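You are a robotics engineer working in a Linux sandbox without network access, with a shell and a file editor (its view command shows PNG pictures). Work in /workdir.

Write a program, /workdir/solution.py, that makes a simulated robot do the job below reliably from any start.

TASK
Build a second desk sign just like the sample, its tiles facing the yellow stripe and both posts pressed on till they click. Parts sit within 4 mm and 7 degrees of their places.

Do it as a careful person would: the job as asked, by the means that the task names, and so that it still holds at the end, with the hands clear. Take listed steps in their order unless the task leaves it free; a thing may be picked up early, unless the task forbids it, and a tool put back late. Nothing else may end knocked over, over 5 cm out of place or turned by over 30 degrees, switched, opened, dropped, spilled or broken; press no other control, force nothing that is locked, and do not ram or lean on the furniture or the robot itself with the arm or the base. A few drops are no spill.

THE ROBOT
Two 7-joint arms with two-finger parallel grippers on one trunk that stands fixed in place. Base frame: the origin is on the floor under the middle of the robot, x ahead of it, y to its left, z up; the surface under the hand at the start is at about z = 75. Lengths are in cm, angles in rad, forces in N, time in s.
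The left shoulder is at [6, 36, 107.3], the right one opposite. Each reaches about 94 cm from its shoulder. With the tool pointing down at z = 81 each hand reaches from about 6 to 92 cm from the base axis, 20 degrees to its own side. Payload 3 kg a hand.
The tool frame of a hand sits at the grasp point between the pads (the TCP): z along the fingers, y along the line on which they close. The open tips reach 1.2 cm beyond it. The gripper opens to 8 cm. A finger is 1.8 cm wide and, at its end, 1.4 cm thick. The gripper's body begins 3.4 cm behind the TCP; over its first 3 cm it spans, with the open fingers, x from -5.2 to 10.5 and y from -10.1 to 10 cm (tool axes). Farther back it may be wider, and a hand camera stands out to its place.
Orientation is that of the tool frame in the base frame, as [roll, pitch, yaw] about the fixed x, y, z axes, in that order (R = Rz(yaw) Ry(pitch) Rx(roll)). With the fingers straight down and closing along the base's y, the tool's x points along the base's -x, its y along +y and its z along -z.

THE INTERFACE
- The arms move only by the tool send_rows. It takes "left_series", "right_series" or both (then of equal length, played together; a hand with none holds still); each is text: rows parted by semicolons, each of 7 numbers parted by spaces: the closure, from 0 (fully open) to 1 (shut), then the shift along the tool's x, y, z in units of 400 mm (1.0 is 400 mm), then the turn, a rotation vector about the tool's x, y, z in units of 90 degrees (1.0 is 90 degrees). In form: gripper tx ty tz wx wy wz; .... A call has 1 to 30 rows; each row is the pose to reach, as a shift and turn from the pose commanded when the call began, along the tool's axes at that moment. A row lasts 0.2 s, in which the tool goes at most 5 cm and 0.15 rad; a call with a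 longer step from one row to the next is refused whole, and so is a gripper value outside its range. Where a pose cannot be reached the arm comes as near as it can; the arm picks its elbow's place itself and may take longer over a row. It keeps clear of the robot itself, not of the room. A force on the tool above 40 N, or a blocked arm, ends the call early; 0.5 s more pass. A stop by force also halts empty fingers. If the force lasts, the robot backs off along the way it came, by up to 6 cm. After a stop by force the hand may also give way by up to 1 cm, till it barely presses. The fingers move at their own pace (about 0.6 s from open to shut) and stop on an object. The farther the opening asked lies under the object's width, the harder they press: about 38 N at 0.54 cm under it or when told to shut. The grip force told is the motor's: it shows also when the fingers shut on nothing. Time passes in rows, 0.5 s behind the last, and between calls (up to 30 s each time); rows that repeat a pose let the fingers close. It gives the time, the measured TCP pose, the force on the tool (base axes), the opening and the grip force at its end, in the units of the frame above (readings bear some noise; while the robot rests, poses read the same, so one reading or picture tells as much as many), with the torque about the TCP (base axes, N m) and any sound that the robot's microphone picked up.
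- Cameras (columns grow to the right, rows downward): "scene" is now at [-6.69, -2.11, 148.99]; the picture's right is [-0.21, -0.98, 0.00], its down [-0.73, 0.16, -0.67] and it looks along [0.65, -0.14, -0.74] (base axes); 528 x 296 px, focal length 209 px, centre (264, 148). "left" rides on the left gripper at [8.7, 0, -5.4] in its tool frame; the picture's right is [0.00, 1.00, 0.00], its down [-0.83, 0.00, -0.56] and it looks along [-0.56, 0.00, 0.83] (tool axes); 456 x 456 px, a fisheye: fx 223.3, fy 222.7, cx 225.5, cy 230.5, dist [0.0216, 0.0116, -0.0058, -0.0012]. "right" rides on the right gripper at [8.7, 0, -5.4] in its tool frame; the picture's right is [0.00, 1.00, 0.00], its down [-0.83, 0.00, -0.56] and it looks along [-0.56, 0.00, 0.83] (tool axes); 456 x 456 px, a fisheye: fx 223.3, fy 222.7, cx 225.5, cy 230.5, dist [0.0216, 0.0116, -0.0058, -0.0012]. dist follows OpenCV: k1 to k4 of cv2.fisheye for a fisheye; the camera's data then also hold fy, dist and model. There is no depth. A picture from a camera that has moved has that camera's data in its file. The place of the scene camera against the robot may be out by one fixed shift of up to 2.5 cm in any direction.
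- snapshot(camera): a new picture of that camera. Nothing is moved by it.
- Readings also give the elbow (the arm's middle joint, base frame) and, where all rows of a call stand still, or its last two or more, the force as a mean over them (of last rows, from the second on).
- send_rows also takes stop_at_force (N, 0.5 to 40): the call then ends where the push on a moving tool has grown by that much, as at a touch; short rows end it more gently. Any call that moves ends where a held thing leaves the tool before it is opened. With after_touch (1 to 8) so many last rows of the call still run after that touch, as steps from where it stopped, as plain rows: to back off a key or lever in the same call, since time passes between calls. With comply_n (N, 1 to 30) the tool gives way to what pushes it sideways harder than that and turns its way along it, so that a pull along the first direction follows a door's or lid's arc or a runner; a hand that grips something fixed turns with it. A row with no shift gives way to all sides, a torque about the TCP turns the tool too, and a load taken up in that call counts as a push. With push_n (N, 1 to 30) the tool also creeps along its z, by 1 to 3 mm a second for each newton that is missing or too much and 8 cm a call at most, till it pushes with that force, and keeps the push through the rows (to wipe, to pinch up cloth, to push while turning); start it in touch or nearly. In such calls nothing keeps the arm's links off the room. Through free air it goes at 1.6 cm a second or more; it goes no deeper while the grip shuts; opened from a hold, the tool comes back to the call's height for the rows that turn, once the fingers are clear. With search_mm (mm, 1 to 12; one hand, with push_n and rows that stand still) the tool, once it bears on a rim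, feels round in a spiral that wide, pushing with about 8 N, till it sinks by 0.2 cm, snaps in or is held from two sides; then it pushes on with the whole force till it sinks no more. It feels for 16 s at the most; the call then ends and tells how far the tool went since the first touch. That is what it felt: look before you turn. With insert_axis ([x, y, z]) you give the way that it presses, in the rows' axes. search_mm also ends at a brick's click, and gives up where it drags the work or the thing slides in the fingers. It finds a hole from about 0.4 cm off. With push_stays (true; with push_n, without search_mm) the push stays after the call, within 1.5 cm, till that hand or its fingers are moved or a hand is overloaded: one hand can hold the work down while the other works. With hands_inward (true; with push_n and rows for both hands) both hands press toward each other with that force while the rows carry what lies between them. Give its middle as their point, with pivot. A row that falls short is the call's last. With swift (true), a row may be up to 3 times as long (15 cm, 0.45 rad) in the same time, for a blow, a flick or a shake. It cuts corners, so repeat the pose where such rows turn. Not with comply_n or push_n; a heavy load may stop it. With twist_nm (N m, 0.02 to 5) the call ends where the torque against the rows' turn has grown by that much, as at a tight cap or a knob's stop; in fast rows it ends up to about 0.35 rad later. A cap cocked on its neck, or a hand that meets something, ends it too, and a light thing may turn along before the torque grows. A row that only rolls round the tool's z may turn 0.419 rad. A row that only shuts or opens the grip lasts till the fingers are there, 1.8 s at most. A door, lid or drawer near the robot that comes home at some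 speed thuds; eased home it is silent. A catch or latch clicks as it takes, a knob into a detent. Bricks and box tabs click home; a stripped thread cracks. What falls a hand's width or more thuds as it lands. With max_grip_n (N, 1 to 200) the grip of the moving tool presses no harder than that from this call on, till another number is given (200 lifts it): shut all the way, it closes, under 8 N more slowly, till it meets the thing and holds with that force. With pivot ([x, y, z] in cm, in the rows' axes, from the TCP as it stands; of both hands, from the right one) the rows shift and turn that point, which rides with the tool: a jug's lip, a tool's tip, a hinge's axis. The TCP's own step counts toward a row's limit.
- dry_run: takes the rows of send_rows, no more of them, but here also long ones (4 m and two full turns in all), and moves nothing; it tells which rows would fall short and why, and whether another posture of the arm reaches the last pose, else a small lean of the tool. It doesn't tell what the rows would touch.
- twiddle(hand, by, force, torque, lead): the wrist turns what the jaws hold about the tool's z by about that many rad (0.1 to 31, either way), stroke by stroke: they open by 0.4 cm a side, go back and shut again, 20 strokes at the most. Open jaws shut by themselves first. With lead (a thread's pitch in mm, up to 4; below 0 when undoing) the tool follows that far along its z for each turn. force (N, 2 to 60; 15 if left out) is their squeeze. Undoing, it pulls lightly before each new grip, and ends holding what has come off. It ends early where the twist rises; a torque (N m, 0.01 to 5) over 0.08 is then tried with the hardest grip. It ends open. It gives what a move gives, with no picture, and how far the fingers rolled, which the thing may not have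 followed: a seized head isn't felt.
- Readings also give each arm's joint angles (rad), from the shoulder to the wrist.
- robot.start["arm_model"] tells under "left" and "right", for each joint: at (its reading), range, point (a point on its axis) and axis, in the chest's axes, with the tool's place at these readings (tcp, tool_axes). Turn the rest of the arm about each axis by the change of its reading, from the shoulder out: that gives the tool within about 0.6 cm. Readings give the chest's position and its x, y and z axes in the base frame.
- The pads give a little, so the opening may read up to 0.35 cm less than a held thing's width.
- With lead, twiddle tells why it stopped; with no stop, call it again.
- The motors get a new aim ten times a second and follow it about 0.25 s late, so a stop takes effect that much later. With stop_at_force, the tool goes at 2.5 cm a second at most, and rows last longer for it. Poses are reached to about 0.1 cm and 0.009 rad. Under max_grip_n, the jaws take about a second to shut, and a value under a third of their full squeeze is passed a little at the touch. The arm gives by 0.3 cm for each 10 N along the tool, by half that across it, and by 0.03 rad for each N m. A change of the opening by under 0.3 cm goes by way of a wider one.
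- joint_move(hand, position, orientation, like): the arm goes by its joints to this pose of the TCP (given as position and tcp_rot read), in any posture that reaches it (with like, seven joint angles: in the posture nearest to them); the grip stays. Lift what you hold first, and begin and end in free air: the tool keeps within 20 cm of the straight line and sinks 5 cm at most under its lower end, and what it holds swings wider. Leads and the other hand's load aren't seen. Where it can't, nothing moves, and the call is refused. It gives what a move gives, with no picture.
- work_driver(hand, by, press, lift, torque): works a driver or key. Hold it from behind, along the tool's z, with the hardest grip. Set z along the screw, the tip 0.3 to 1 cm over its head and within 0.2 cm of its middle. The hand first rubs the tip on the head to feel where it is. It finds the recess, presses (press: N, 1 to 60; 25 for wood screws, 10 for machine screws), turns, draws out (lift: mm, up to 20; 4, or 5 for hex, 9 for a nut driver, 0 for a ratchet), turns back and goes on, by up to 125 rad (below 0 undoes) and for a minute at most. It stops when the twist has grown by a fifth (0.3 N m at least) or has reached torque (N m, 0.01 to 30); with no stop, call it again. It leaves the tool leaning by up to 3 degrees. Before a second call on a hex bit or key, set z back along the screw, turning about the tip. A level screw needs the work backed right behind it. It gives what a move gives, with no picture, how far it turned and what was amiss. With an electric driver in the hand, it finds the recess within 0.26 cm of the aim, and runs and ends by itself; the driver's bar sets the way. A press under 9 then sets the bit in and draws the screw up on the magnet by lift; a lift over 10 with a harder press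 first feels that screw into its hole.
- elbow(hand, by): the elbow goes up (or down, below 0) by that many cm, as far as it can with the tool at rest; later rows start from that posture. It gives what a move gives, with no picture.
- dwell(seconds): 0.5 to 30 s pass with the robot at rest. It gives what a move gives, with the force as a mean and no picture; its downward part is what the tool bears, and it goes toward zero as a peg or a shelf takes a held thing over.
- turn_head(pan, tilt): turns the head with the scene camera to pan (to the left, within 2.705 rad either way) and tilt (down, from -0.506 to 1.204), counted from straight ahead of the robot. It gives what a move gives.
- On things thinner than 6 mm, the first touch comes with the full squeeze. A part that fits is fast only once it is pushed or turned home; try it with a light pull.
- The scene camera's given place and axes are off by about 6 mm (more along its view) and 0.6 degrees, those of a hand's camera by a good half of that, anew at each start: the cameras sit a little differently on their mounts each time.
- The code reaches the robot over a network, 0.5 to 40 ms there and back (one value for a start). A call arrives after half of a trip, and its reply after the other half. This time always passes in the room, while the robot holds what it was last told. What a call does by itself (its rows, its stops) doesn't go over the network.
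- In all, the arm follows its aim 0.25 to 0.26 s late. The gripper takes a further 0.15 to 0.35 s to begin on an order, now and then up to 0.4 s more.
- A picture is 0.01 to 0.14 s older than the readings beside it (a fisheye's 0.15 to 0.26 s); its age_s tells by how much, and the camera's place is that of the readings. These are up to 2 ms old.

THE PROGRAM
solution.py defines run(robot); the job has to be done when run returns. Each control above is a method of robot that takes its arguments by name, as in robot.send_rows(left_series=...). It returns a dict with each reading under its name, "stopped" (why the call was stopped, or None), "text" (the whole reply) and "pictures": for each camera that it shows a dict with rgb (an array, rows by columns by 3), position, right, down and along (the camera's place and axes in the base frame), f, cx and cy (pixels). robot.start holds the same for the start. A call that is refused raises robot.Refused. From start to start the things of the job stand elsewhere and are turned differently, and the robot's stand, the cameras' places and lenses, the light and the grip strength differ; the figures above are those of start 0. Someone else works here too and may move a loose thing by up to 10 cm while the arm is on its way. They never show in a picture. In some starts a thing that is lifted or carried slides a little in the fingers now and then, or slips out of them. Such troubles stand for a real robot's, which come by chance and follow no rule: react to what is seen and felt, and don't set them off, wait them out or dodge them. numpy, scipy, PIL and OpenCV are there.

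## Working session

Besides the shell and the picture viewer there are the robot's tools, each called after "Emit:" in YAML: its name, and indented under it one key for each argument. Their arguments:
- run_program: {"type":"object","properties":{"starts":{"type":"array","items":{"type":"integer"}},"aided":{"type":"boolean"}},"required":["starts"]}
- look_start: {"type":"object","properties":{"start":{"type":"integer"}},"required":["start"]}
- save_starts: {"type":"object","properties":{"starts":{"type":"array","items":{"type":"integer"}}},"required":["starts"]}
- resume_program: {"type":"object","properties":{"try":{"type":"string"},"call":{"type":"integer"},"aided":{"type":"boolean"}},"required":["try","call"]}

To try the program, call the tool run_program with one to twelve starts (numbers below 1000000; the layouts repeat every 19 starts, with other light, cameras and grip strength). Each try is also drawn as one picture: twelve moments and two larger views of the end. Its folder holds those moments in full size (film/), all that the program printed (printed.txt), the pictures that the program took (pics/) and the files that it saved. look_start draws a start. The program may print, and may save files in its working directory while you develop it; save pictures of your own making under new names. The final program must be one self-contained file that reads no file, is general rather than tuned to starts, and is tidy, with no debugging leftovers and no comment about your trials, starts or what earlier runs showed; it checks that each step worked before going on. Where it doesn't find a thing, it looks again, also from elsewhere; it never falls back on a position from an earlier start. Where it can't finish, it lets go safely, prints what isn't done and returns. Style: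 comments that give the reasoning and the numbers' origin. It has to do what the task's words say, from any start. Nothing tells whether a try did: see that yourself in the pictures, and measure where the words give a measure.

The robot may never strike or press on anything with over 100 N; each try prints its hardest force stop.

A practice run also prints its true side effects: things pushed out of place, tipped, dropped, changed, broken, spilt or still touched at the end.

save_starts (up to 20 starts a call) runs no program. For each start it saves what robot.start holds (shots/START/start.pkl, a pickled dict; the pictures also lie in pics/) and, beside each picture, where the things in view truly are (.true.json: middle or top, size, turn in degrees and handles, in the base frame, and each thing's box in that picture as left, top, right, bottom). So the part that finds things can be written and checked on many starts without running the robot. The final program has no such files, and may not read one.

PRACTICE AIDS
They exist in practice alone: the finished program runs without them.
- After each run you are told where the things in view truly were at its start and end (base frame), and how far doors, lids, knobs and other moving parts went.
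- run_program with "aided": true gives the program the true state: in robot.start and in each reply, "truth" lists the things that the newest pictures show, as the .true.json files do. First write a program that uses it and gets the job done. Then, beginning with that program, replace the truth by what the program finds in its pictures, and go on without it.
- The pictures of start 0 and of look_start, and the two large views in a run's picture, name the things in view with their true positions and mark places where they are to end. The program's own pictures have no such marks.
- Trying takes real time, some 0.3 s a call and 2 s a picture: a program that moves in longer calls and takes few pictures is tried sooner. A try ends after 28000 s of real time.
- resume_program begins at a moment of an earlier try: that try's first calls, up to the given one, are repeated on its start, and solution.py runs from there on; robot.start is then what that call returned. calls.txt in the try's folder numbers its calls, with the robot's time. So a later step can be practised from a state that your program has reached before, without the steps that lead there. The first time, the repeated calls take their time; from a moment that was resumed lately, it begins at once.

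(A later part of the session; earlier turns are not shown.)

View /tmp/s.png

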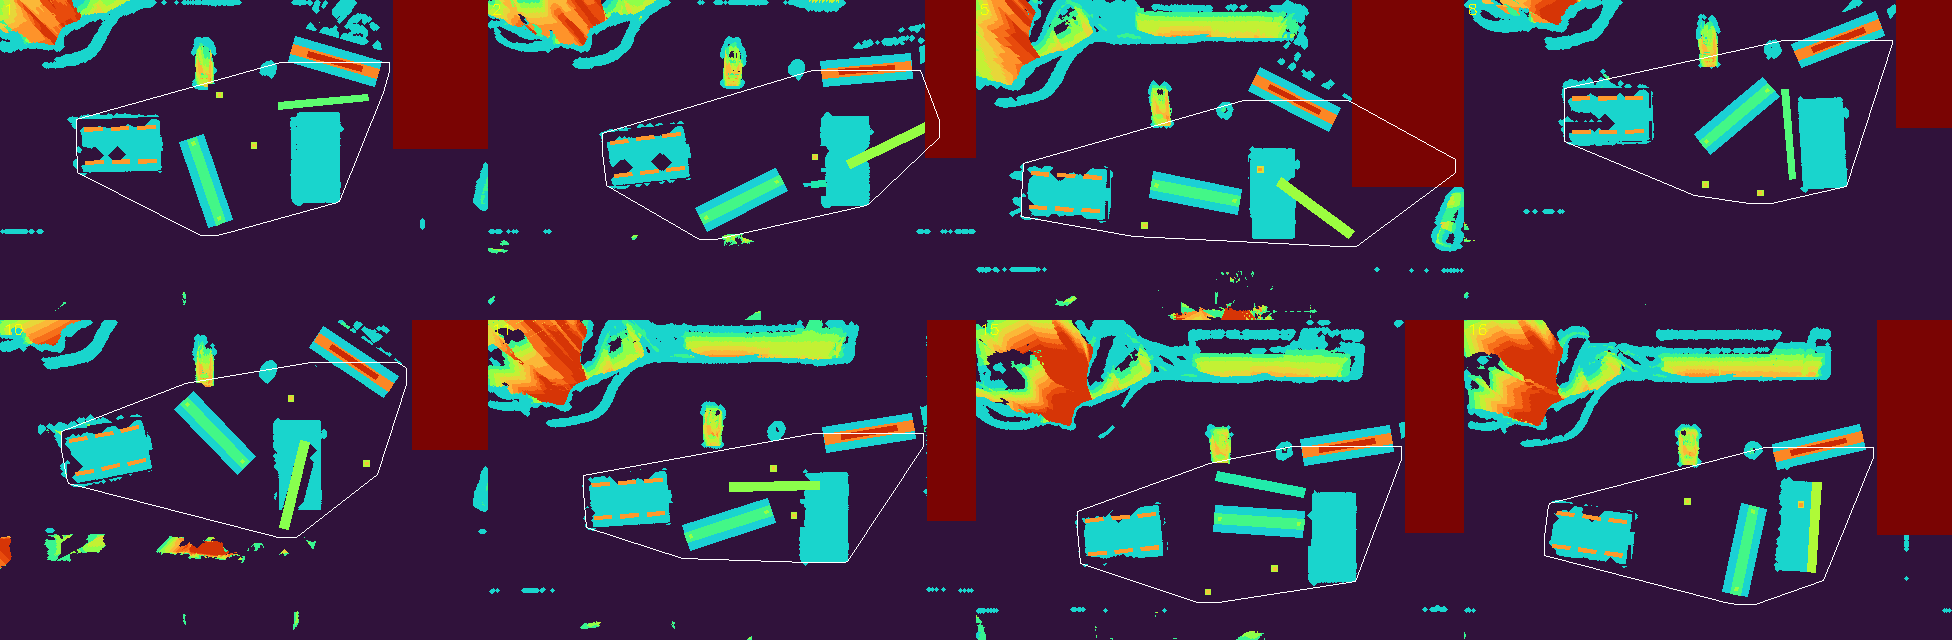

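```bash
cd /workdir/dev; cat m1_core.py m2_view.py
```

```text
import cv2
import numpy as np
from scipy import ndimage
from scipy.optimize import linear_sum_assignment
from scipy.spatial.transform import Rotation

EX, EY, EZ = np.eye(3)
FLAT = np.array([1.0, 1.0, 0.0])


class Trouble(Exception):
    """A step did not work out; the caller may look again and retry."""


# --------------------------------------------------------------------------
# Rigid frames (cm, rad)
# --------------------------------------------------------------------------

def turn(vector):
    """Rotation matrix of a rotation vector."""
    return cv2.Rodrigues(np.asarray(vector, float))[0]


def turn_of(matrix):
    """Rotation vector of a rotation matrix."""
    return Rotation.from_matrix(matrix).as_rotvec()


def wrap(angle):
    return (angle + np.pi) % (2 * np.pi) - np.pi


def unit(v):
    return v / (np.linalg.norm(v, axis=-1, keepdims=True) + 1e-12)


def heading(yaw):
    return np.array([np.cos(yaw), np.sin(yaw), 0.0])


def bearing(v):
    return np.arctan2(v[1], v[0])


def first(pair):
    return pair[0]


def gap(a, b):
    """Horizontal distance of two points."""
    return np.hypot(a[0] - b[0], a[1] - b[1])


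class Pose:
    """A frame: origin p, axes in the columns of R."""

    def __init__(self, p, R=np.eye(3)):
        self.p, self.R = np.array(p, float), np.array(R, float)

    @staticmethod
    def level(p, yaw):
        return Pose(p, turn(yaw * EZ))

    @property
    def yaw(self):
        return bearing(self.R[:, 0])

    def out(self, points):
        """Points of this frame in the outer frame."""
        return np.asarray(points, float) @ self.R.T + self.p

    def into(self, points):
        return (np.asarray(points, float) - self.p) @ self.R

    def __mul__(self, other):
        return Pose(self.out(other.p), self.R @ other.R)

    def inverse(self):
        return Pose(-self.p @ self.R, self.R.T)

    def nudged(self, six):
        """Shifted and turned along its own axes."""
        return self * Pose(six[:3], turn(six[3:]))


class Stance(Pose):
    """A tool pose. At yaw 0, pitch 0 the fingers point down and the camera looks along the
    base's x; a positive pitch, about the closing line, raises the camera's side."""

    def __init__(self, p, yaw, pitch=0.0):
        super().__init__(p, turn(yaw * EZ) @ np.diag([-1.0, 1.0, -1.0]) @ turn(pitch * EY))
        self.facing, self.pitch = yaw, pitch

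    @staticmethod
    def of(pose):
        """The stance nearest a pose whose closing line is about level."""
        yaw = bearing(pose.R[:, 1]) - np.pi / 2
        return Stance(pose.p, yaw, np.arctan2(-pose.R[:, 2] @ heading(yaw), -pose.R[2, 2]))

    def moved(self, by):
        return Stance(self.p + by, self.facing, self.pitch)

    def at_height(self, z):
        return self.moved((z - self.p[2]) * EZ)


# --------------------------------------------------------------------------
# Pictures of the hand cameras
# --------------------------------------------------------------------------

DESK = 75.0

# The cameras' nominal mount in the tool frame, from the robot's description.
MOUNT = Pose([8.66, 0.0, -5.37], turn(turn_of([[0, -0.8268, -0.5625], [1, 0, 0], [0, -0.5625, 0.8268]])))


def corners(low, high):
    return np.array([[x, y, z] for x in (low[0], high[0]) for y in (low[1], high[1]) for z in (low[2], high[2])])


def pick_up(image, uv):
    """Bilinear samples of an image at pixel positions of any shape."""
    flat = np.asarray(uv, np.float32).reshape(-1, 2)
    wide = np.resize(flat, ((len(flat) + 999) // 1000, 1000, 2)) if len(flat) else np.zeros((1, 1000, 2), np.float32)
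    values = cv2.remap(image, wide, None, cv2.INTER_LINEAR, borderMode=cv2.BORDER_CONSTANT)
    return values.reshape(-1, *image.shape[2:])[:len(flat)].reshape(np.shape(uv)[:-1] + image.shape[2:])


class View:
    """A fisheye picture and where it was taken. The camera's place comes from the tool's
    reading, the mount and the hand's calibration, which may improve after the picture."""

    def __init__(self, picture, hand):
        self.hand, self.tool = hand, hand.measured()
        self.focal = np.array([picture["f"], picture["fy"]])
        self.centre = np.array([picture["cx"], picture["cy"]])
        self.dist = picture["dist"]

        # The hand's own body and fingers, as they show in its pictures (a fingertip moves
        # 10 px for each cm of opening), and the dark corners of the fisheye.
        row, column = np.indices(picture["rgb"].shape[:2])
        aside, tips = np.abs(column - self.centre[0]), 10 * hand.read("opening")
        fingers = (row > 286) & (aside > tips - 14) & (aside < tips + 50 + np.maximum(0, row - 315))
        free = ~fingers & (row < 378 - aside ** 2 / 1100) & (np.hypot(aside, row - self.centre[1]) < 248)
        self.free = cv2.erode(np.pad(free[1:-1, 1:-1], 1).astype(np.float32), np.ones((3, 3)))

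        # Colours count relative to the grey desk, which undoes brightness and colour cast.
        # It makes up most of the grey pixels below the camera, and the floor is darker.
        rgb = cv2.GaussianBlur(picture["rgb"].astype(np.float32), (0, 0), 0.7)
        eye = self.camera.p
        around = eye * FLAT + DESK * EZ + (eye[2] - DESK) * np.mgrid[-1:1:40j, -1:1:40j, 0:1].reshape(3, -1).T
        uv = self.project(around)
        seen = pick_up(rgb, uv[self.sees(uv)])
        grey = seen[seen.min(1) >= 0.7 * seen.max(1)]
        grey = grey if len(grey) > 50 else rgb[free]
        desk = grey[np.argsort(grey.sum(1))[len(grey) * 5 // 10:len(grey) * 8 // 10]].mean(0)
        self.rgb = rgb / np.maximum(desk, 1)
        red, green, blue = (self.rgb[..., i].copy() for i in range(3))
        # Each of these is high inside the things that it is named for.
        self.shades = {"yellow": np.minimum(red, 1.15 * green) - blue, "dark": 1 - red, "metal": green}
        # Posts and tiles show at 0.2 to 0.4; shaded wood is redder, the blue dispenser bluer.
        self.black = ((red + 1.2 * (red - blue) < 0.55) & (blue < 0.65)).astype(np.float32)

    @property
    def camera(self):
        return (self.tool * MOUNT).nudged(self.hand.camera_fix)

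    def project(self, points, camera=None):
        q = (camera or self.camera).into(points)
        off = np.hypot(q[..., 0], q[..., 1]) + 1e-9
        angle = np.arctan2(off, q[..., 2])
        # The lens's polynomial holds inside the picture only; beyond it the angle is kept.
        a2, (k1, k2, k3, k4) = np.minimum(angle, 1.3) ** 2, self.dist
        bent = angle * (1 + a2 * (k1 + a2 * (k2 + a2 * (k3 + a2 * k4))))
        return q[..., :2] * (bent / off)[..., None] * self.focal + self.centre

    def sees(self, uv):
        return pick_up(self.free, uv) > 0.99

    def sample(self, image, points):
        """An image's values where the points show, and which of the points are in sight."""
        uv = self.project(points)
        return pick_up(image, uv), self.sees(uv)


def mean_over(views, image_of, points, least=1):
    """The mean of what the views show at the points; NaN where too few of them see a point."""
    total, count = 0, 0
    for view in views:
        values, seen = view.sample(image_of(view), points)
        total, count = total + values * seen, count + seen
    return np.where(count >= least, total / np.maximum(count, 1), np.nan)


class Plan:
    """A level grid over a part of the desk."""

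    def __init__(self, low, high, cell):
        self.low, self.cell = np.array(low[:2], float), cell
        self.xy = np.stack(np.meshgrid(*(np.arange(low[i], high[i], cell) for i in (0, 1)), indexing="ij"), -1)
        self.shape = self.xy.shape[:2]

    def at(self, z):
        return np.dstack([self.xy, np.full(self.shape, z)])

    def cells(self, points):
        index = np.rint((np.asarray(points)[..., :2] - self.low) / self.cell).astype(int)
        return tuple(np.clip(index[..., i], 0, self.shape[i] - 1) for i in (0, 1))


# All that the two arms can work on, and a hand's width more.
WORK_LOW, WORK_HIGH = (28, -62), (108, 60)


# --------------------------------------------------------------------------
# Fitting a part's outline to pictures
# --------------------------------------------------------------------------

class Outline:
    """Edges of a part as one eye sees them: points along each, running clockwise in the
    picture round the part. `shade` names the picture in which they show."""

    def __init__(self, shade, lines, spacing=0.4):
        self.shade = shade
        self.points, self.along, self.line = [], [], []
        for i, (a, b) in enumerate(np.array(lines, float)):
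            n = max(1, round(np.linalg.norm(b - a) / spacing))
            self.points += [a + (b - a) * (k + 0.5) / n for k in range(n)]
            self.along += [unit(b - a)] * n
            self.line += [i] * n
        self.points, self.along, self.line = np.array(self.points), np.array(self.along), np.array(self.line)


def loop(points):
    return list(zip(points, np.roll(points, -1, axis=0)))


def ring(centre, radius, n=16):
    """A level circle, clockwise from above."""
    return np.array([centre + radius * heading(-2 * np.pi * k / n) for k in range(n)])


def silhouette(vertices, eye):
    """The rim of a convex body around the origin."""
    ahead = unit(-eye)
    right = unit(np.cross(ahead, EZ if abs(ahead[2]) < 0.9 else EX))
    rays = vertices - eye
    flat = np.c_[rays @ right, rays @ np.cross(ahead, right)] / np.maximum(rays @ ahead, 0.1)[:, None]
    return loop(vertices[cv2.convexHull(flat.astype(np.float32), returnPoints=False).ravel()])


# The least rise of a shade from pixel to pixel that counts as an edge: well above the
# grain, and a quarter of what the blurriest camera shows at such an edge.
EDGE = {"yellow": 0.05, "dark": 0.04, "metal": 0.02}


def find_edges(view, pose, outline, reach):
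    """Look across an outline, `reach` px to either side, for the edge in the picture.
    Returns the normals, the edges' places along them, their offsets and their weights."""
    uv = view.project(pose.out(outline.points))
    run = unit(view.project(pose.out(outline.points + 0.02 * outline.along)) - uv)
    normal = np.c_[run[:, 1], -run[:, 0]]
    steps = np.arange(-reach - 1, reach + 1.1, 0.5)
    values = pick_up(view.shades[outline.shade], uv[:, None] + steps[:, None] * normal[:, None])
    fall, steps = values[:, :-2] - values[:, 2:], steps[1:-1]
    if outline.shade == "metal":
        # Metal mirrors the room and may be lighter or darker than what lies behind it.
        fall = np.abs(fall)
    left, middle, right = fall[:, :-2], fall[:, 1:-1], fall[:, 2:]
    peaks = (middle >= left) & (middle > right) & (middle > EDGE[outline.shade])
    merit = peaks * np.sqrt(np.abs(middle)) / (1 + (steps[1:-1] / reach) ** 2)
    best = np.arange(len(uv)), merit.argmax(1)
    offset = steps[1:-1][best[1]] + 0.25 * (right - left)[best] / np.maximum((2 * middle - left - right)[best], 1e-6)
    seen = view.sees(uv + reach * normal) & view.sees(uv - reach * normal)
    weight = seen * peaks[best] * np.minimum(1, middle[best] / (3 * EDGE[outline.shade]))
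    offset = np.where(weight > 0, offset, reach)
    return normal, (uv * normal).sum(1) + offset, np.where(seen, offset, np.nan), weight


def fit(views, pose, outlines, freedom, reaches=(6, 4, 2.5, 1.5), hand=None):
    """Move a pose till the part's outlines lie on the edges in all views. `freedom` holds the
    expected errors along and about the part's axes. With a hand, its camera is fitted too."""
    scale = np.r_[freedom, [] if hand is None else [0.5] * 3 + [0.008] * 3]
    x = np.r_[np.zeros(6), [] if hand is None else hand.camera_fix]
    moving = np.flatnonzero(scale)

    def places(x, found):
        at = pose.nudged(x[:6])
        return np.concatenate([(view.project(at.out(points), (view.tool * MOUNT).nudged(x[6:]) if view.hand is hand
                                             else camera) * normal).sum(1) for view, camera, points, normal in found])

    for reach in reaches:
        at, found, targets, weights = pose.nudged(x[:6]), [], [], []
        for view in views:
            for outline in outlines(at.into(view.camera.p)):
                normal, target, _, weight = find_edges(view, at, outline, reach)
                found.append((view, view.camera, outline.points, normal))
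                targets.append(target)
                weights.append(weight)
        targets, weights = np.concatenate(targets), np.concatenate(weights)
        start = places(x, found)
        J = np.array([places(x + 0.01 * scale[i] * np.eye(len(x))[i], found) - start for i in moving]).T / 0.01
        step = np.zeros(len(moving))
        for softness in (1.0, 0.5, 0.3, 0.25):
            # Edges far from the rest belong to something else and lose their say.
            say = weights / (1 + ((targets - start - J @ step) / (softness * reach)) ** 2) ** 2
            step = np.linalg.solve((J.T * say) @ J + np.eye(len(moving)),
                                   (J.T * say) @ (targets - start) - x[moving] / scale[moving])
        x[moving] += step * scale[moving]
        if hand is not None:
            hand.camera_fix = x[6:].copy()
    return pose.nudged(x[:6])


def support(views, pose, outlines):
    """The share of the visible outline that lies within a pixel of an edge."""
    offsets = np.concatenate([[np.nan]] + [find_edges(view, pose, outline, 2.0)[2]
                                           for view in views for outline in outlines(pose.into(view.camera.p))])
    seen = ~np.isnan(offsets)
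    return np.sum(np.abs(offsets[seen]) < 1.0) / max(seen.sum(), 20)
```

```bash
cd /workdir/dev; cat m3_hand.py m5_room.py
```

```text
# --------------------------------------------------------------------------
# One arm
# --------------------------------------------------------------------------

class Hand:
    """Moves one arm and keeps track of the pose that was last commanded."""

    def __init__(self, robot, name):
        self.robot, self.name = robot, name
        self.side = 1 if name == "left" else -1
        self.model = {k: np.array(v) for k, v in robot.start["arm_model"][name].items()}
        self.chest = np.array(robot.start["chest position"])
        self.shoulder = self.chest + self.model["point"][0]
        self.reply = robot.start
        self.closure = 0.0
        self.sounds, self.stop = [], None
        self.camera_fix = np.zeros(6)
        self.aim = self.measured()
        self.stance = Stance(self.aim.p, self.near_yaw(self.aim.p, bearing(-self.aim.R[:, 0])))

    def read(self, what):
        return self.reply[f"{self.name}_{what}"]

    def measured(self):
        return Pose(self.read("position"), Rotation.from_euler("xyz", self.read("tcp_rot")).as_matrix())

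    def near_yaw(self, p, yaw):
        """The yaw, by whole turns, that lies nearest the middle of the last joint's range."""
        middle = bearing(p - self.shoulder) - 0.78 * self.side
        return middle + wrap(yaw - middle)

    def forward(self, q):
        """Tool pose, joint points and joint axes at the joint angles q."""
        frame, points, axes = Pose(self.chest), [], []
        for point, axis, change in zip(self.model["point"], self.model["axis"], q - self.model["at"]):
            points.append(frame.out(point))
            axes.append(frame.R @ axis)
            R = turn(axis * change)
            frame = frame * Pose(point - R @ point, R)
        return frame * Pose(self.model["tcp"], self.model["tool_axes"].T), np.array(points), np.array(axes)

    def slack(self, stance):
        """How freely the arm takes a stance with its elbow up: the least distance of a joint
        from its stop or of the elbow from being straight (rad); below 0 if it can't."""
        azimuth = bearing(stance.p - self.shoulder)
        yaw = self.near_yaw(stance.p, stance.facing)
        q = np.array([-self.side * azimuth, 0.4, 0.0, 1.8, 0.0, 0.95, self.side * (yaw - azimuth)])
        for _ in range(30):
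            tool, points, axes = self.forward(q)
            # Lengths count in units of 30 cm, so that they weigh about as much as angles.
            miss = np.r_[(stance.p - tool.p) / 30, turn_of(stance.R @ tool.R.T)]
            if np.linalg.norm(miss) < 2e-3:
                low, high = self.model["range"].T
                # The elbow is straight at 0.47 rad; the wrist housing is 6.5 cm in radius.
                return min((q - low).min(), (high - q).min(), q[3] - 0.47, (points[5, 2] - DESK - 13) / 10)
            J = np.vstack([np.cross(axes, tool.p - points).T / 30, axes.T])
            J[:, 2] *= 0.2
            step = J.T @ np.linalg.solve(J @ J.T + 1e-3 * np.eye(6), miss)
            step[2] *= 0.2
            q = q + step / max(1.0, np.abs(step).max() / 0.5)
        return -1.0

    def reaches(self, stance, spare=0.15):
        return self.slack(stance) > spare

    def play(self, poses, **options):
        """Send tool poses as rows, in the units of send_rows."""
        rows = []
        for pose in poses:
            step = self.aim.inverse() * pose
            rows.append(" ".join(f"{v:.6f}" for v in [self.closure, *step.p / 40, *turn_of(step.R) / (np.pi / 2)]))
        self.reply = self.robot.send_rows(**{f"{self.name}_series": ";".join(rows)}, **options)
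        self.sounds.append(self.reply.get("heard") or "")
        self.stop = self.reply["stopped"] or next((k for k in self.reply if "out of reach" in k), None)
        # After a stop the command lies where the tool got to.
        self.aim = self.measured() if self.stop else poses[-1]
        return bool(self.stop)

    def move(self, goal, pace=4.0, guard=None):
        """Go straight to a stance, `pace` cm a row at most. With a guard (N) it ends at a
        touch and returns True; without one, a stop is trouble."""
        start, yaw = self.stance, self.near_yaw(goal.p, goal.facing)
        shift, spin, tilt = goal.p - self.aim.p, yaw - start.facing, goal.pitch - start.pitch
        rows = max(np.linalg.norm(shift) / pace, np.hypot(spin, tilt) / 0.13)
        # Free moves start and end softly (top speed 1.5 times the mean) and rest for two rows,
        # which brings the tool within 0.5 mm and lets the late picture catch up.
        share = np.linspace(0, 1, max(1, int(np.ceil(rows * (1.0 if guard else 1.5)))) + 1)[1:]
        if not guard:
            share = np.r_[share ** 2 * (3 - 2 * share), 1, 1]
        path = [Stance(self.aim.p + t * shift, start.facing + t * spin, start.pitch + t * tilt) for t in share]
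        while path:
            # A call takes 30 rows; less than half a turn keeps its rotation vectors unambiguous.
            part = [s for s in path[:30] if abs(s.facing - self.stance.facing) < 2.6]
            path = path[len(part):]
            if self.play(part, **({"stop_at_force": guard} if guard else {})):
                done = np.argmin([np.linalg.norm(s.p - self.aim.p) + 10 * np.linalg.norm(s.R - self.aim.R) for s in part])
                self.stance = Stance(self.aim.p, part[done].facing, part[done].pitch)
                if guard and self.reply["stopped"]:
                    return True
                raise Trouble(f"the {self.name} arm was stopped: {self.stop}")
            self.stance = part[-1]
        return False

    def shift(self, by, **options):
        return self.move(self.stance.moved(by), **options)

    def set_opening(self, width, **options):
        """Open or shut the fingers (cm) and return the opening that they came to."""
        self.closure = float(np.clip(1 - width / 8, 0, 1))
        self.play([self.aim], **options)
        return self.read("opening")

    def anchor(self):
        """At rest in free air, take the reading for the command: the next move then makes up
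        for what the arm sags or lags."""
        self.aim = self.measured()

    def look(self):
        self.anchor()
        picture = self.robot.snapshot(camera=self.name)["pictures"][self.name]
        return View(picture, self)


# --------------------------------------------------------------------------
# Keeping clear of things
# --------------------------------------------------------------------------

# Each thing as boxes in its own frame. The sample bears a card, up to 10.4 cm.
FLANGE = ((-11.2, -3.2, 0), (11.2, 3.2, 1))
BOXES = {"post": [((-0.7, -0.7, -1.8), (0.7, 0.7, 1.8)), ((-0.35, -0.35, 1.8), (0.35, 0.35, 3.7))],
         "tile": [(-HALF["tile"], HALF["tile"])],
         "rail": [(-HALF["rail"], HALF["rail"])],
         "foot": [FLANGE, ((-11.2, -1.2, 0), (11.2, 1.2, 2)),
                  *[((x - 0.35, -0.35, 0), (x + 0.35, 0.35, 3)) for x in (-STUD_X, STUD_X)]],
         "sample": [FLANGE, ((-11.2, -1.2, 0), (11.2, 1.2, 7.2)), ((-7, -0.6, 0), (7, 0.6, 10.4))]}


def lattice(low, high, spacing=1.3):
    """Points that fill a box."""
    axes = [np.linspace(a, b, int(np.ceil((b - a) / spacing)) + 1) for a, b in zip(low, high)]
    return np.stack(np.meshgrid(*axes), -1).reshape(-1, 3)


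BULK = {kind: np.concatenate([lattice(*box) for box in boxes]) for kind, boxes in BOXES.items()}

# The hand behind its fingers, in the tool frame, measured in pictures of it and grown by 2 mm:
# the body, a box on one side, the camera and its bracket on the other, and the wrist.
HAND = np.concatenate([lattice((-2.4, -10.1, -3.3), (2.4, 10.1, -3.3)), lattice((-2.4, -10.1, -11), (2.4, 10.1, -7), 4),
                       lattice((-5.3, -1.8, -8.3), (-2.9, 1.8, -4.5), 1.9), lattice((2.4, -2, -6.2), (11.1, 2, -6.2)),
                       lattice((7.3, -2, -5.1), (9.7, 2, -5.1)), lattice((11.1, -2, -8.6), (11.1, 2, -7.4)),
                       lattice((-4.5, -4.5, -14), (4.5, 4.5, -11), 3), lattice((-6.5, -6.5, -32), (6.5, 6.5, -18), 4.5)])


def hand_points(opening):
    """The hand with its fingers, which spread toward their roots."""
    finger = np.array([[x, opening / 2 + y, z] for x in (-0.9, 0, 0.9)
                       for y, z in ((0, 1.2), (0.7, 1.2), (1.4, 1.2), (1.6, -0.8), (2.4, -2), (3.3, -3.3))])
    return np.concatenate([HAND, finger, finger * [1, -1, 1]])


class Room:
    """How high things stand on the desk. The job's parts are drawn in from their shapes; all
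    else is what the pictures show that is not plain desk."""

    def __init__(self, views, sample, parts):
        self.plan = plan = Plan(WORK_LOW, WORK_HIGH, 0.25)

        def agreed(image_of, z):
            images = {view: image_of(view).astype(np.float32) for view in views}
            return np.nan_to_num(mean_over(views, images.get, plan.at(DESK + z), 2)) > 0.7

        # Wood (the board, the holder) and patterned things (a tape roll, cables) are low.
        wood = agreed(lambda view: view.rgb[..., 0] > 1.4 * view.rgb[..., 2], BOARD)
        wood = ndimage.binary_closing(wood, iterations=8)
        rough = agreed(lambda view: cv2.morphologyEx(view.shades["metal"], cv2.MORPH_GRADIENT, np.ones((5, 5))) > 0.15, 0.6)
        # Dark or blue things are as high as they look so from all sides, counted from the desk up.
        height, standing = BOARD * (wood | ndimage.binary_opening(rough, iterations=2)), True
        for z in np.arange(1.0, 10):
            standing &= agreed(lambda view: (view.black > 0) | (view.rgb[..., 2] > 1.5 * view.rgb[..., 0]), z)
            height[standing] = z + 1
        drawn = ndimage.maximum_filter(self.draw(np.zeros(plan.shape), parts), 17) > 0
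        self.fixed = DESK + np.where(drawn, BOARD * wood, height)
        # A grey screen, 20 cm high, parts this desk from the next; it shows too little to be
        # measured, so the corner to the right of the sample is left alone altogether.
        self.fixed[(plan.xy[..., 0] > sample.p[0] - 22) & (plan.xy[..., 1] < sample.p[1] - 14.5)] = DESK + 20
        # The desk's edge is not known either, but between things that lie on it there is desk.
        lying = plan.xy[(drawn | wood) & (plan.xy[..., 0] < sample.p[0])].astype(np.float32)
        self.span = cv2.convexHull(lying)

    def draw(self, heights, parts, margin=0.0):
        for part in parts:
            for box in BOXES[part.kind]:
                points = part.pose.out(corners(*box))
                shadow = np.zeros(heights.shape, np.uint8)
                cv2.fillConvexPoly(shadow, cv2.convexHull(np.c_[self.plan.cells(points)[::-1]].astype(np.int32)), 1)
                heights[shadow > 0] = np.maximum(heights[shadow > 0], points[:, 2].max() + margin)
        return heights

    def relief(self, parts):
        return Relief(self, self.draw(self.fixed.copy(), parts, 0.1))

    def on_desk(self, points):
        return all(cv2.pointPolygonTest(self.span, (float(x), float(y)), True) > 1.5 for x, y, _ in points)


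class Relief:
    """The room's heights with a given set of parts in it, widened by three safety margins."""

    MARGINS = (1.5, 0.5, 0.0)

    def __init__(self, room, heights):
        self.room, self.plan = room, room.plan
        discs = [cv2.getStructuringElement(cv2.MORPH_ELLIPSE, (2 * round(m / room.plan.cell) + 1,) * 2) for m in self.MARGINS]
        self.widened = [cv2.dilate(heights, disc) for disc in discs]

    def lift(self, points, margin=0):
        """How far the points would have to rise to be above everything."""
        return (self.widened[margin][self.plan.cells(points)] - points[:, 2]).max()

    def tightness(self, points):
        """0 where the points are clear by the widest margin, and so on; 3 where they aren't."""
        return next((i for i in range(3) if self.lift(points, i) <= 0.01), 3)

    def bare(self, kind, pose):
        """Whether a part would stand on nothing but desk, with room around it."""
        points = pose.out(BULK[kind]) * FLAT + DESK * EZ
        return self.lift(points) <= 0 and self.room.on_desk(pose.out(corners(*BOXES[kind][0])))


# --------------------------------------------------------------------------
# Ways to take hold of a part
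# --------------------------------------------------------------------------

class Grip:
    """A stance at a part, the part's width between the pads there, and a cost for whatever
    makes it less sure than a plain grip from above."""

    def __init__(self, part, stance, width, cost=0.0, spare=1.8):
        self.stance, self.width, self.cost = stance, width, cost + 3 * abs(stance.pitch) + (spare < 1.5)
        self.opening = min(8.0, width + spare)
        self.held = squared(part.kind, stance.inverse() * part.pose)

    def stance_for(self, pose):
        return Stance.of(pose * self.held.inverse())


def squared(kind, held):
    """A part's pose in the tool frame once the pads have centred it and lie flat on it."""
    across = held.R[:, np.abs(held.R[1]).argmax()]
    if kind == "post" and abs(held.R[1, 2]) < 0.7:
        across = unit(EY - held.R[1, 2] * held.R[:, 2])
    return Pose(held.p * [1, 0, 1], turn(np.cross(across * np.sign(across[1]), EY)) @ held.R)


# Fingertips reach 1.2 cm beyond the TCP and are 1.8 cm wide.
def tip_depth(pitch):
    return 1.2 * np.cos(pitch) + 0.9 * abs(np.sin(pitch))


LEANS = (0.0, -0.17, 0.17, -0.33, 0.33)  # leaning gains reach, or room for the hand's body


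def grips_from_above(part):
    p, R, grips = part.pose.p, part.pose.R, []
    if part.kind == "post" and part.upright:
        # Pads on the upper half of the body; higher still, the hand clears the tiles.
        return [Grip(part, Stance(p + up * EZ, yaw, lean), 1.6, cost) for up, cost in ((1.0, 0), (1.6, 1.5))
                for yaw in np.radians(np.arange(0, 360, 15)) for lean in LEANS]
    if part.kind == "tile" and part.upright:
        # The top 2.6 cm, so that the hand passes over the posts and the other tiles.
        return [Grip(part, Stance(p + 1.4 * EZ, part.pose.yaw + flip, lean), 0.8)
                for flip in (0, np.pi) for lean in LEANS]
    if part.kind == "foot":
        # The ridge near its middle, for the foot weighs 11 N.
        return [Grip(part, Stance(part.pose.out([x, 0, 1.15 + tip_depth(lean)]), part.pose.yaw + flip, lean), 2.4, abs(x))
                for x in (0, -1, 1) for flip in (0, np.pi) for lean in LEANS]
    half = HALF[part.kind]
    if part.kind == "post":
        # Lying: across the body, or from the bottom to the pin's end.
        way = unit(R[:, 2] * FLAT)
        across = np.cross(EZ, way)
        holds = [(p + x * way, across, 1.6, abs(x)) for x in (0, -0.9, 0.9)]
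        holds += [(p + 0.95 * way + y * across, way, 5.5, 2 + abs(y)) for y in (0, -0.5, 0.5)]
    elif part.kind == "tile":
        a, b = np.argsort(np.abs(R[2]))[:2]
        holds = [(p + x * R[:, j], R[:, i], 2 * half[i], abs(x)) for i, j in ((a, b), (b, a))
                 for x in np.array([0, -0.6, 0.6]) * half[j]]
    else:
        i = 1 + np.abs(R[2, 1:]).argmin()
        # Held farther out than 6 cm, the rail's weight would turn it in the pads.
        holds = [(p + x * R[:, 0], R[:, i], 2 * half[i], abs(x) / 2) for x in np.arange(-6, 6.1, 1.5)]
    thick = 0.8 if part.kind == "post" else half[np.abs(R[2]).argmax()]
    for at, across, width, cost in holds:
        # The tips go 1.3 cm down the part's sides, or to 1.5 mm above what it lies on.
        for depth, extra in ((min(1.3, 2 * thick - 0.15), 0), (min(0.8, thick + 0.1), 2.5))[:1 + (part.kind == "rail")]:
            for flip in (-np.pi / 2, np.pi / 2):
                for lean in LEANS:
                    stance = Stance(at + (thick - depth + tip_depth(lean)) * EZ, bearing(across) + flip, lean)
                    grips += [Grip(part, stance, width, cost + extra, spare) for spare in (1.8, 0.9)]
    return grips


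def grips_to_raise(part, rise):
    """Grips for standing a part up, so that its level axis `rise` points up. The hand leans
    over that end by 50 degrees, which just keeps it off the desk, and ends leaning by 40 the
    other way, which just keeps the camera off it."""
    p, way = part.pose.p, unit(rise * FLAT)
    half = np.abs(part.pose.R.T @ np.c_[rise, np.cross(EZ, way), EZ]).argmax(0)
    length, width, thick = (1.8, 0.8, 0.8) if part.kind == "post" else HALF["tile"][half]
    end = p + (1.5 if part.kind == "post" else length - 1.1) * rise
    tips = max(0.12 - thick, thick - 2.4)
    return [Grip(part, Stance(end + (tips + tip_depth(lean)) * EZ, bearing(way), lean), 2 * width, -2.6, spare)
            for lean in (0.87,) for spare in (1.8, 1.0)]


def stood_up(part, rise):
    """The part's axes once `rise` points up."""
    axis = np.cross(rise, EZ)
    return turn(unit(axis) * np.arctan2(np.linalg.norm(axis), rise[2])) @ part.pose.R


class Move:
    def __init__(self, hand, grip, target, cost):
        self.hand, self.grip, self.target, self.cost = hand, grip, target, cost


def best_move(hands, relief, grips, targets, worst=2):
    """The cheapest way for one of the hands to take a part with one of the grips and put it at
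    one of the targets (pairs of cost and pose), clear of everything and within reach."""
    def strain(stance, opening):
        tight = relief.tightness(stance.out(hand_points(opening)))
        return (0, 1.5, 5, np.inf)[tight] if tight <= worst else np.inf

    def effort(hand, stance):
        # A middling wrist and a bent elbow leave room for looking and for corrections.
        slack = hand.slack(stance) if gap(stance.p, hand.shoulder) < 88 else -1
        return 4 * max(0, 0.7 - slack) + 2 * max(0, 0.35 - slack) ** 0.5 if slack > 0.12 else np.inf

    best = Move(None, None, None, np.inf)
    for cost, grip in sorted(((grip.cost + strain(grip.stance, grip.opening), grip) for grip in grips), key=first):
        for hand in hands:
            taking = cost + effort(hand, grip.stance) if cost < best.cost - 0.2 else np.inf
            for extra, target in targets:
                if not taking + extra < best.cost - 0.2:
                    continue
                stance = grip.stance_for(target)
                total = taking + extra + strain(stance, grip.width + 1.0)
                total += 0.3 * abs(hand.near_yaw(stance.p, stance.facing) - hand.near_yaw(grip.stance.p, grip.stance.facing))
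                total += effort(hand, stance) if total < best.cost else 0
                if total < best.cost:
                    best = Move(hand, grip, target, total)
    return best if best.hand else None
```

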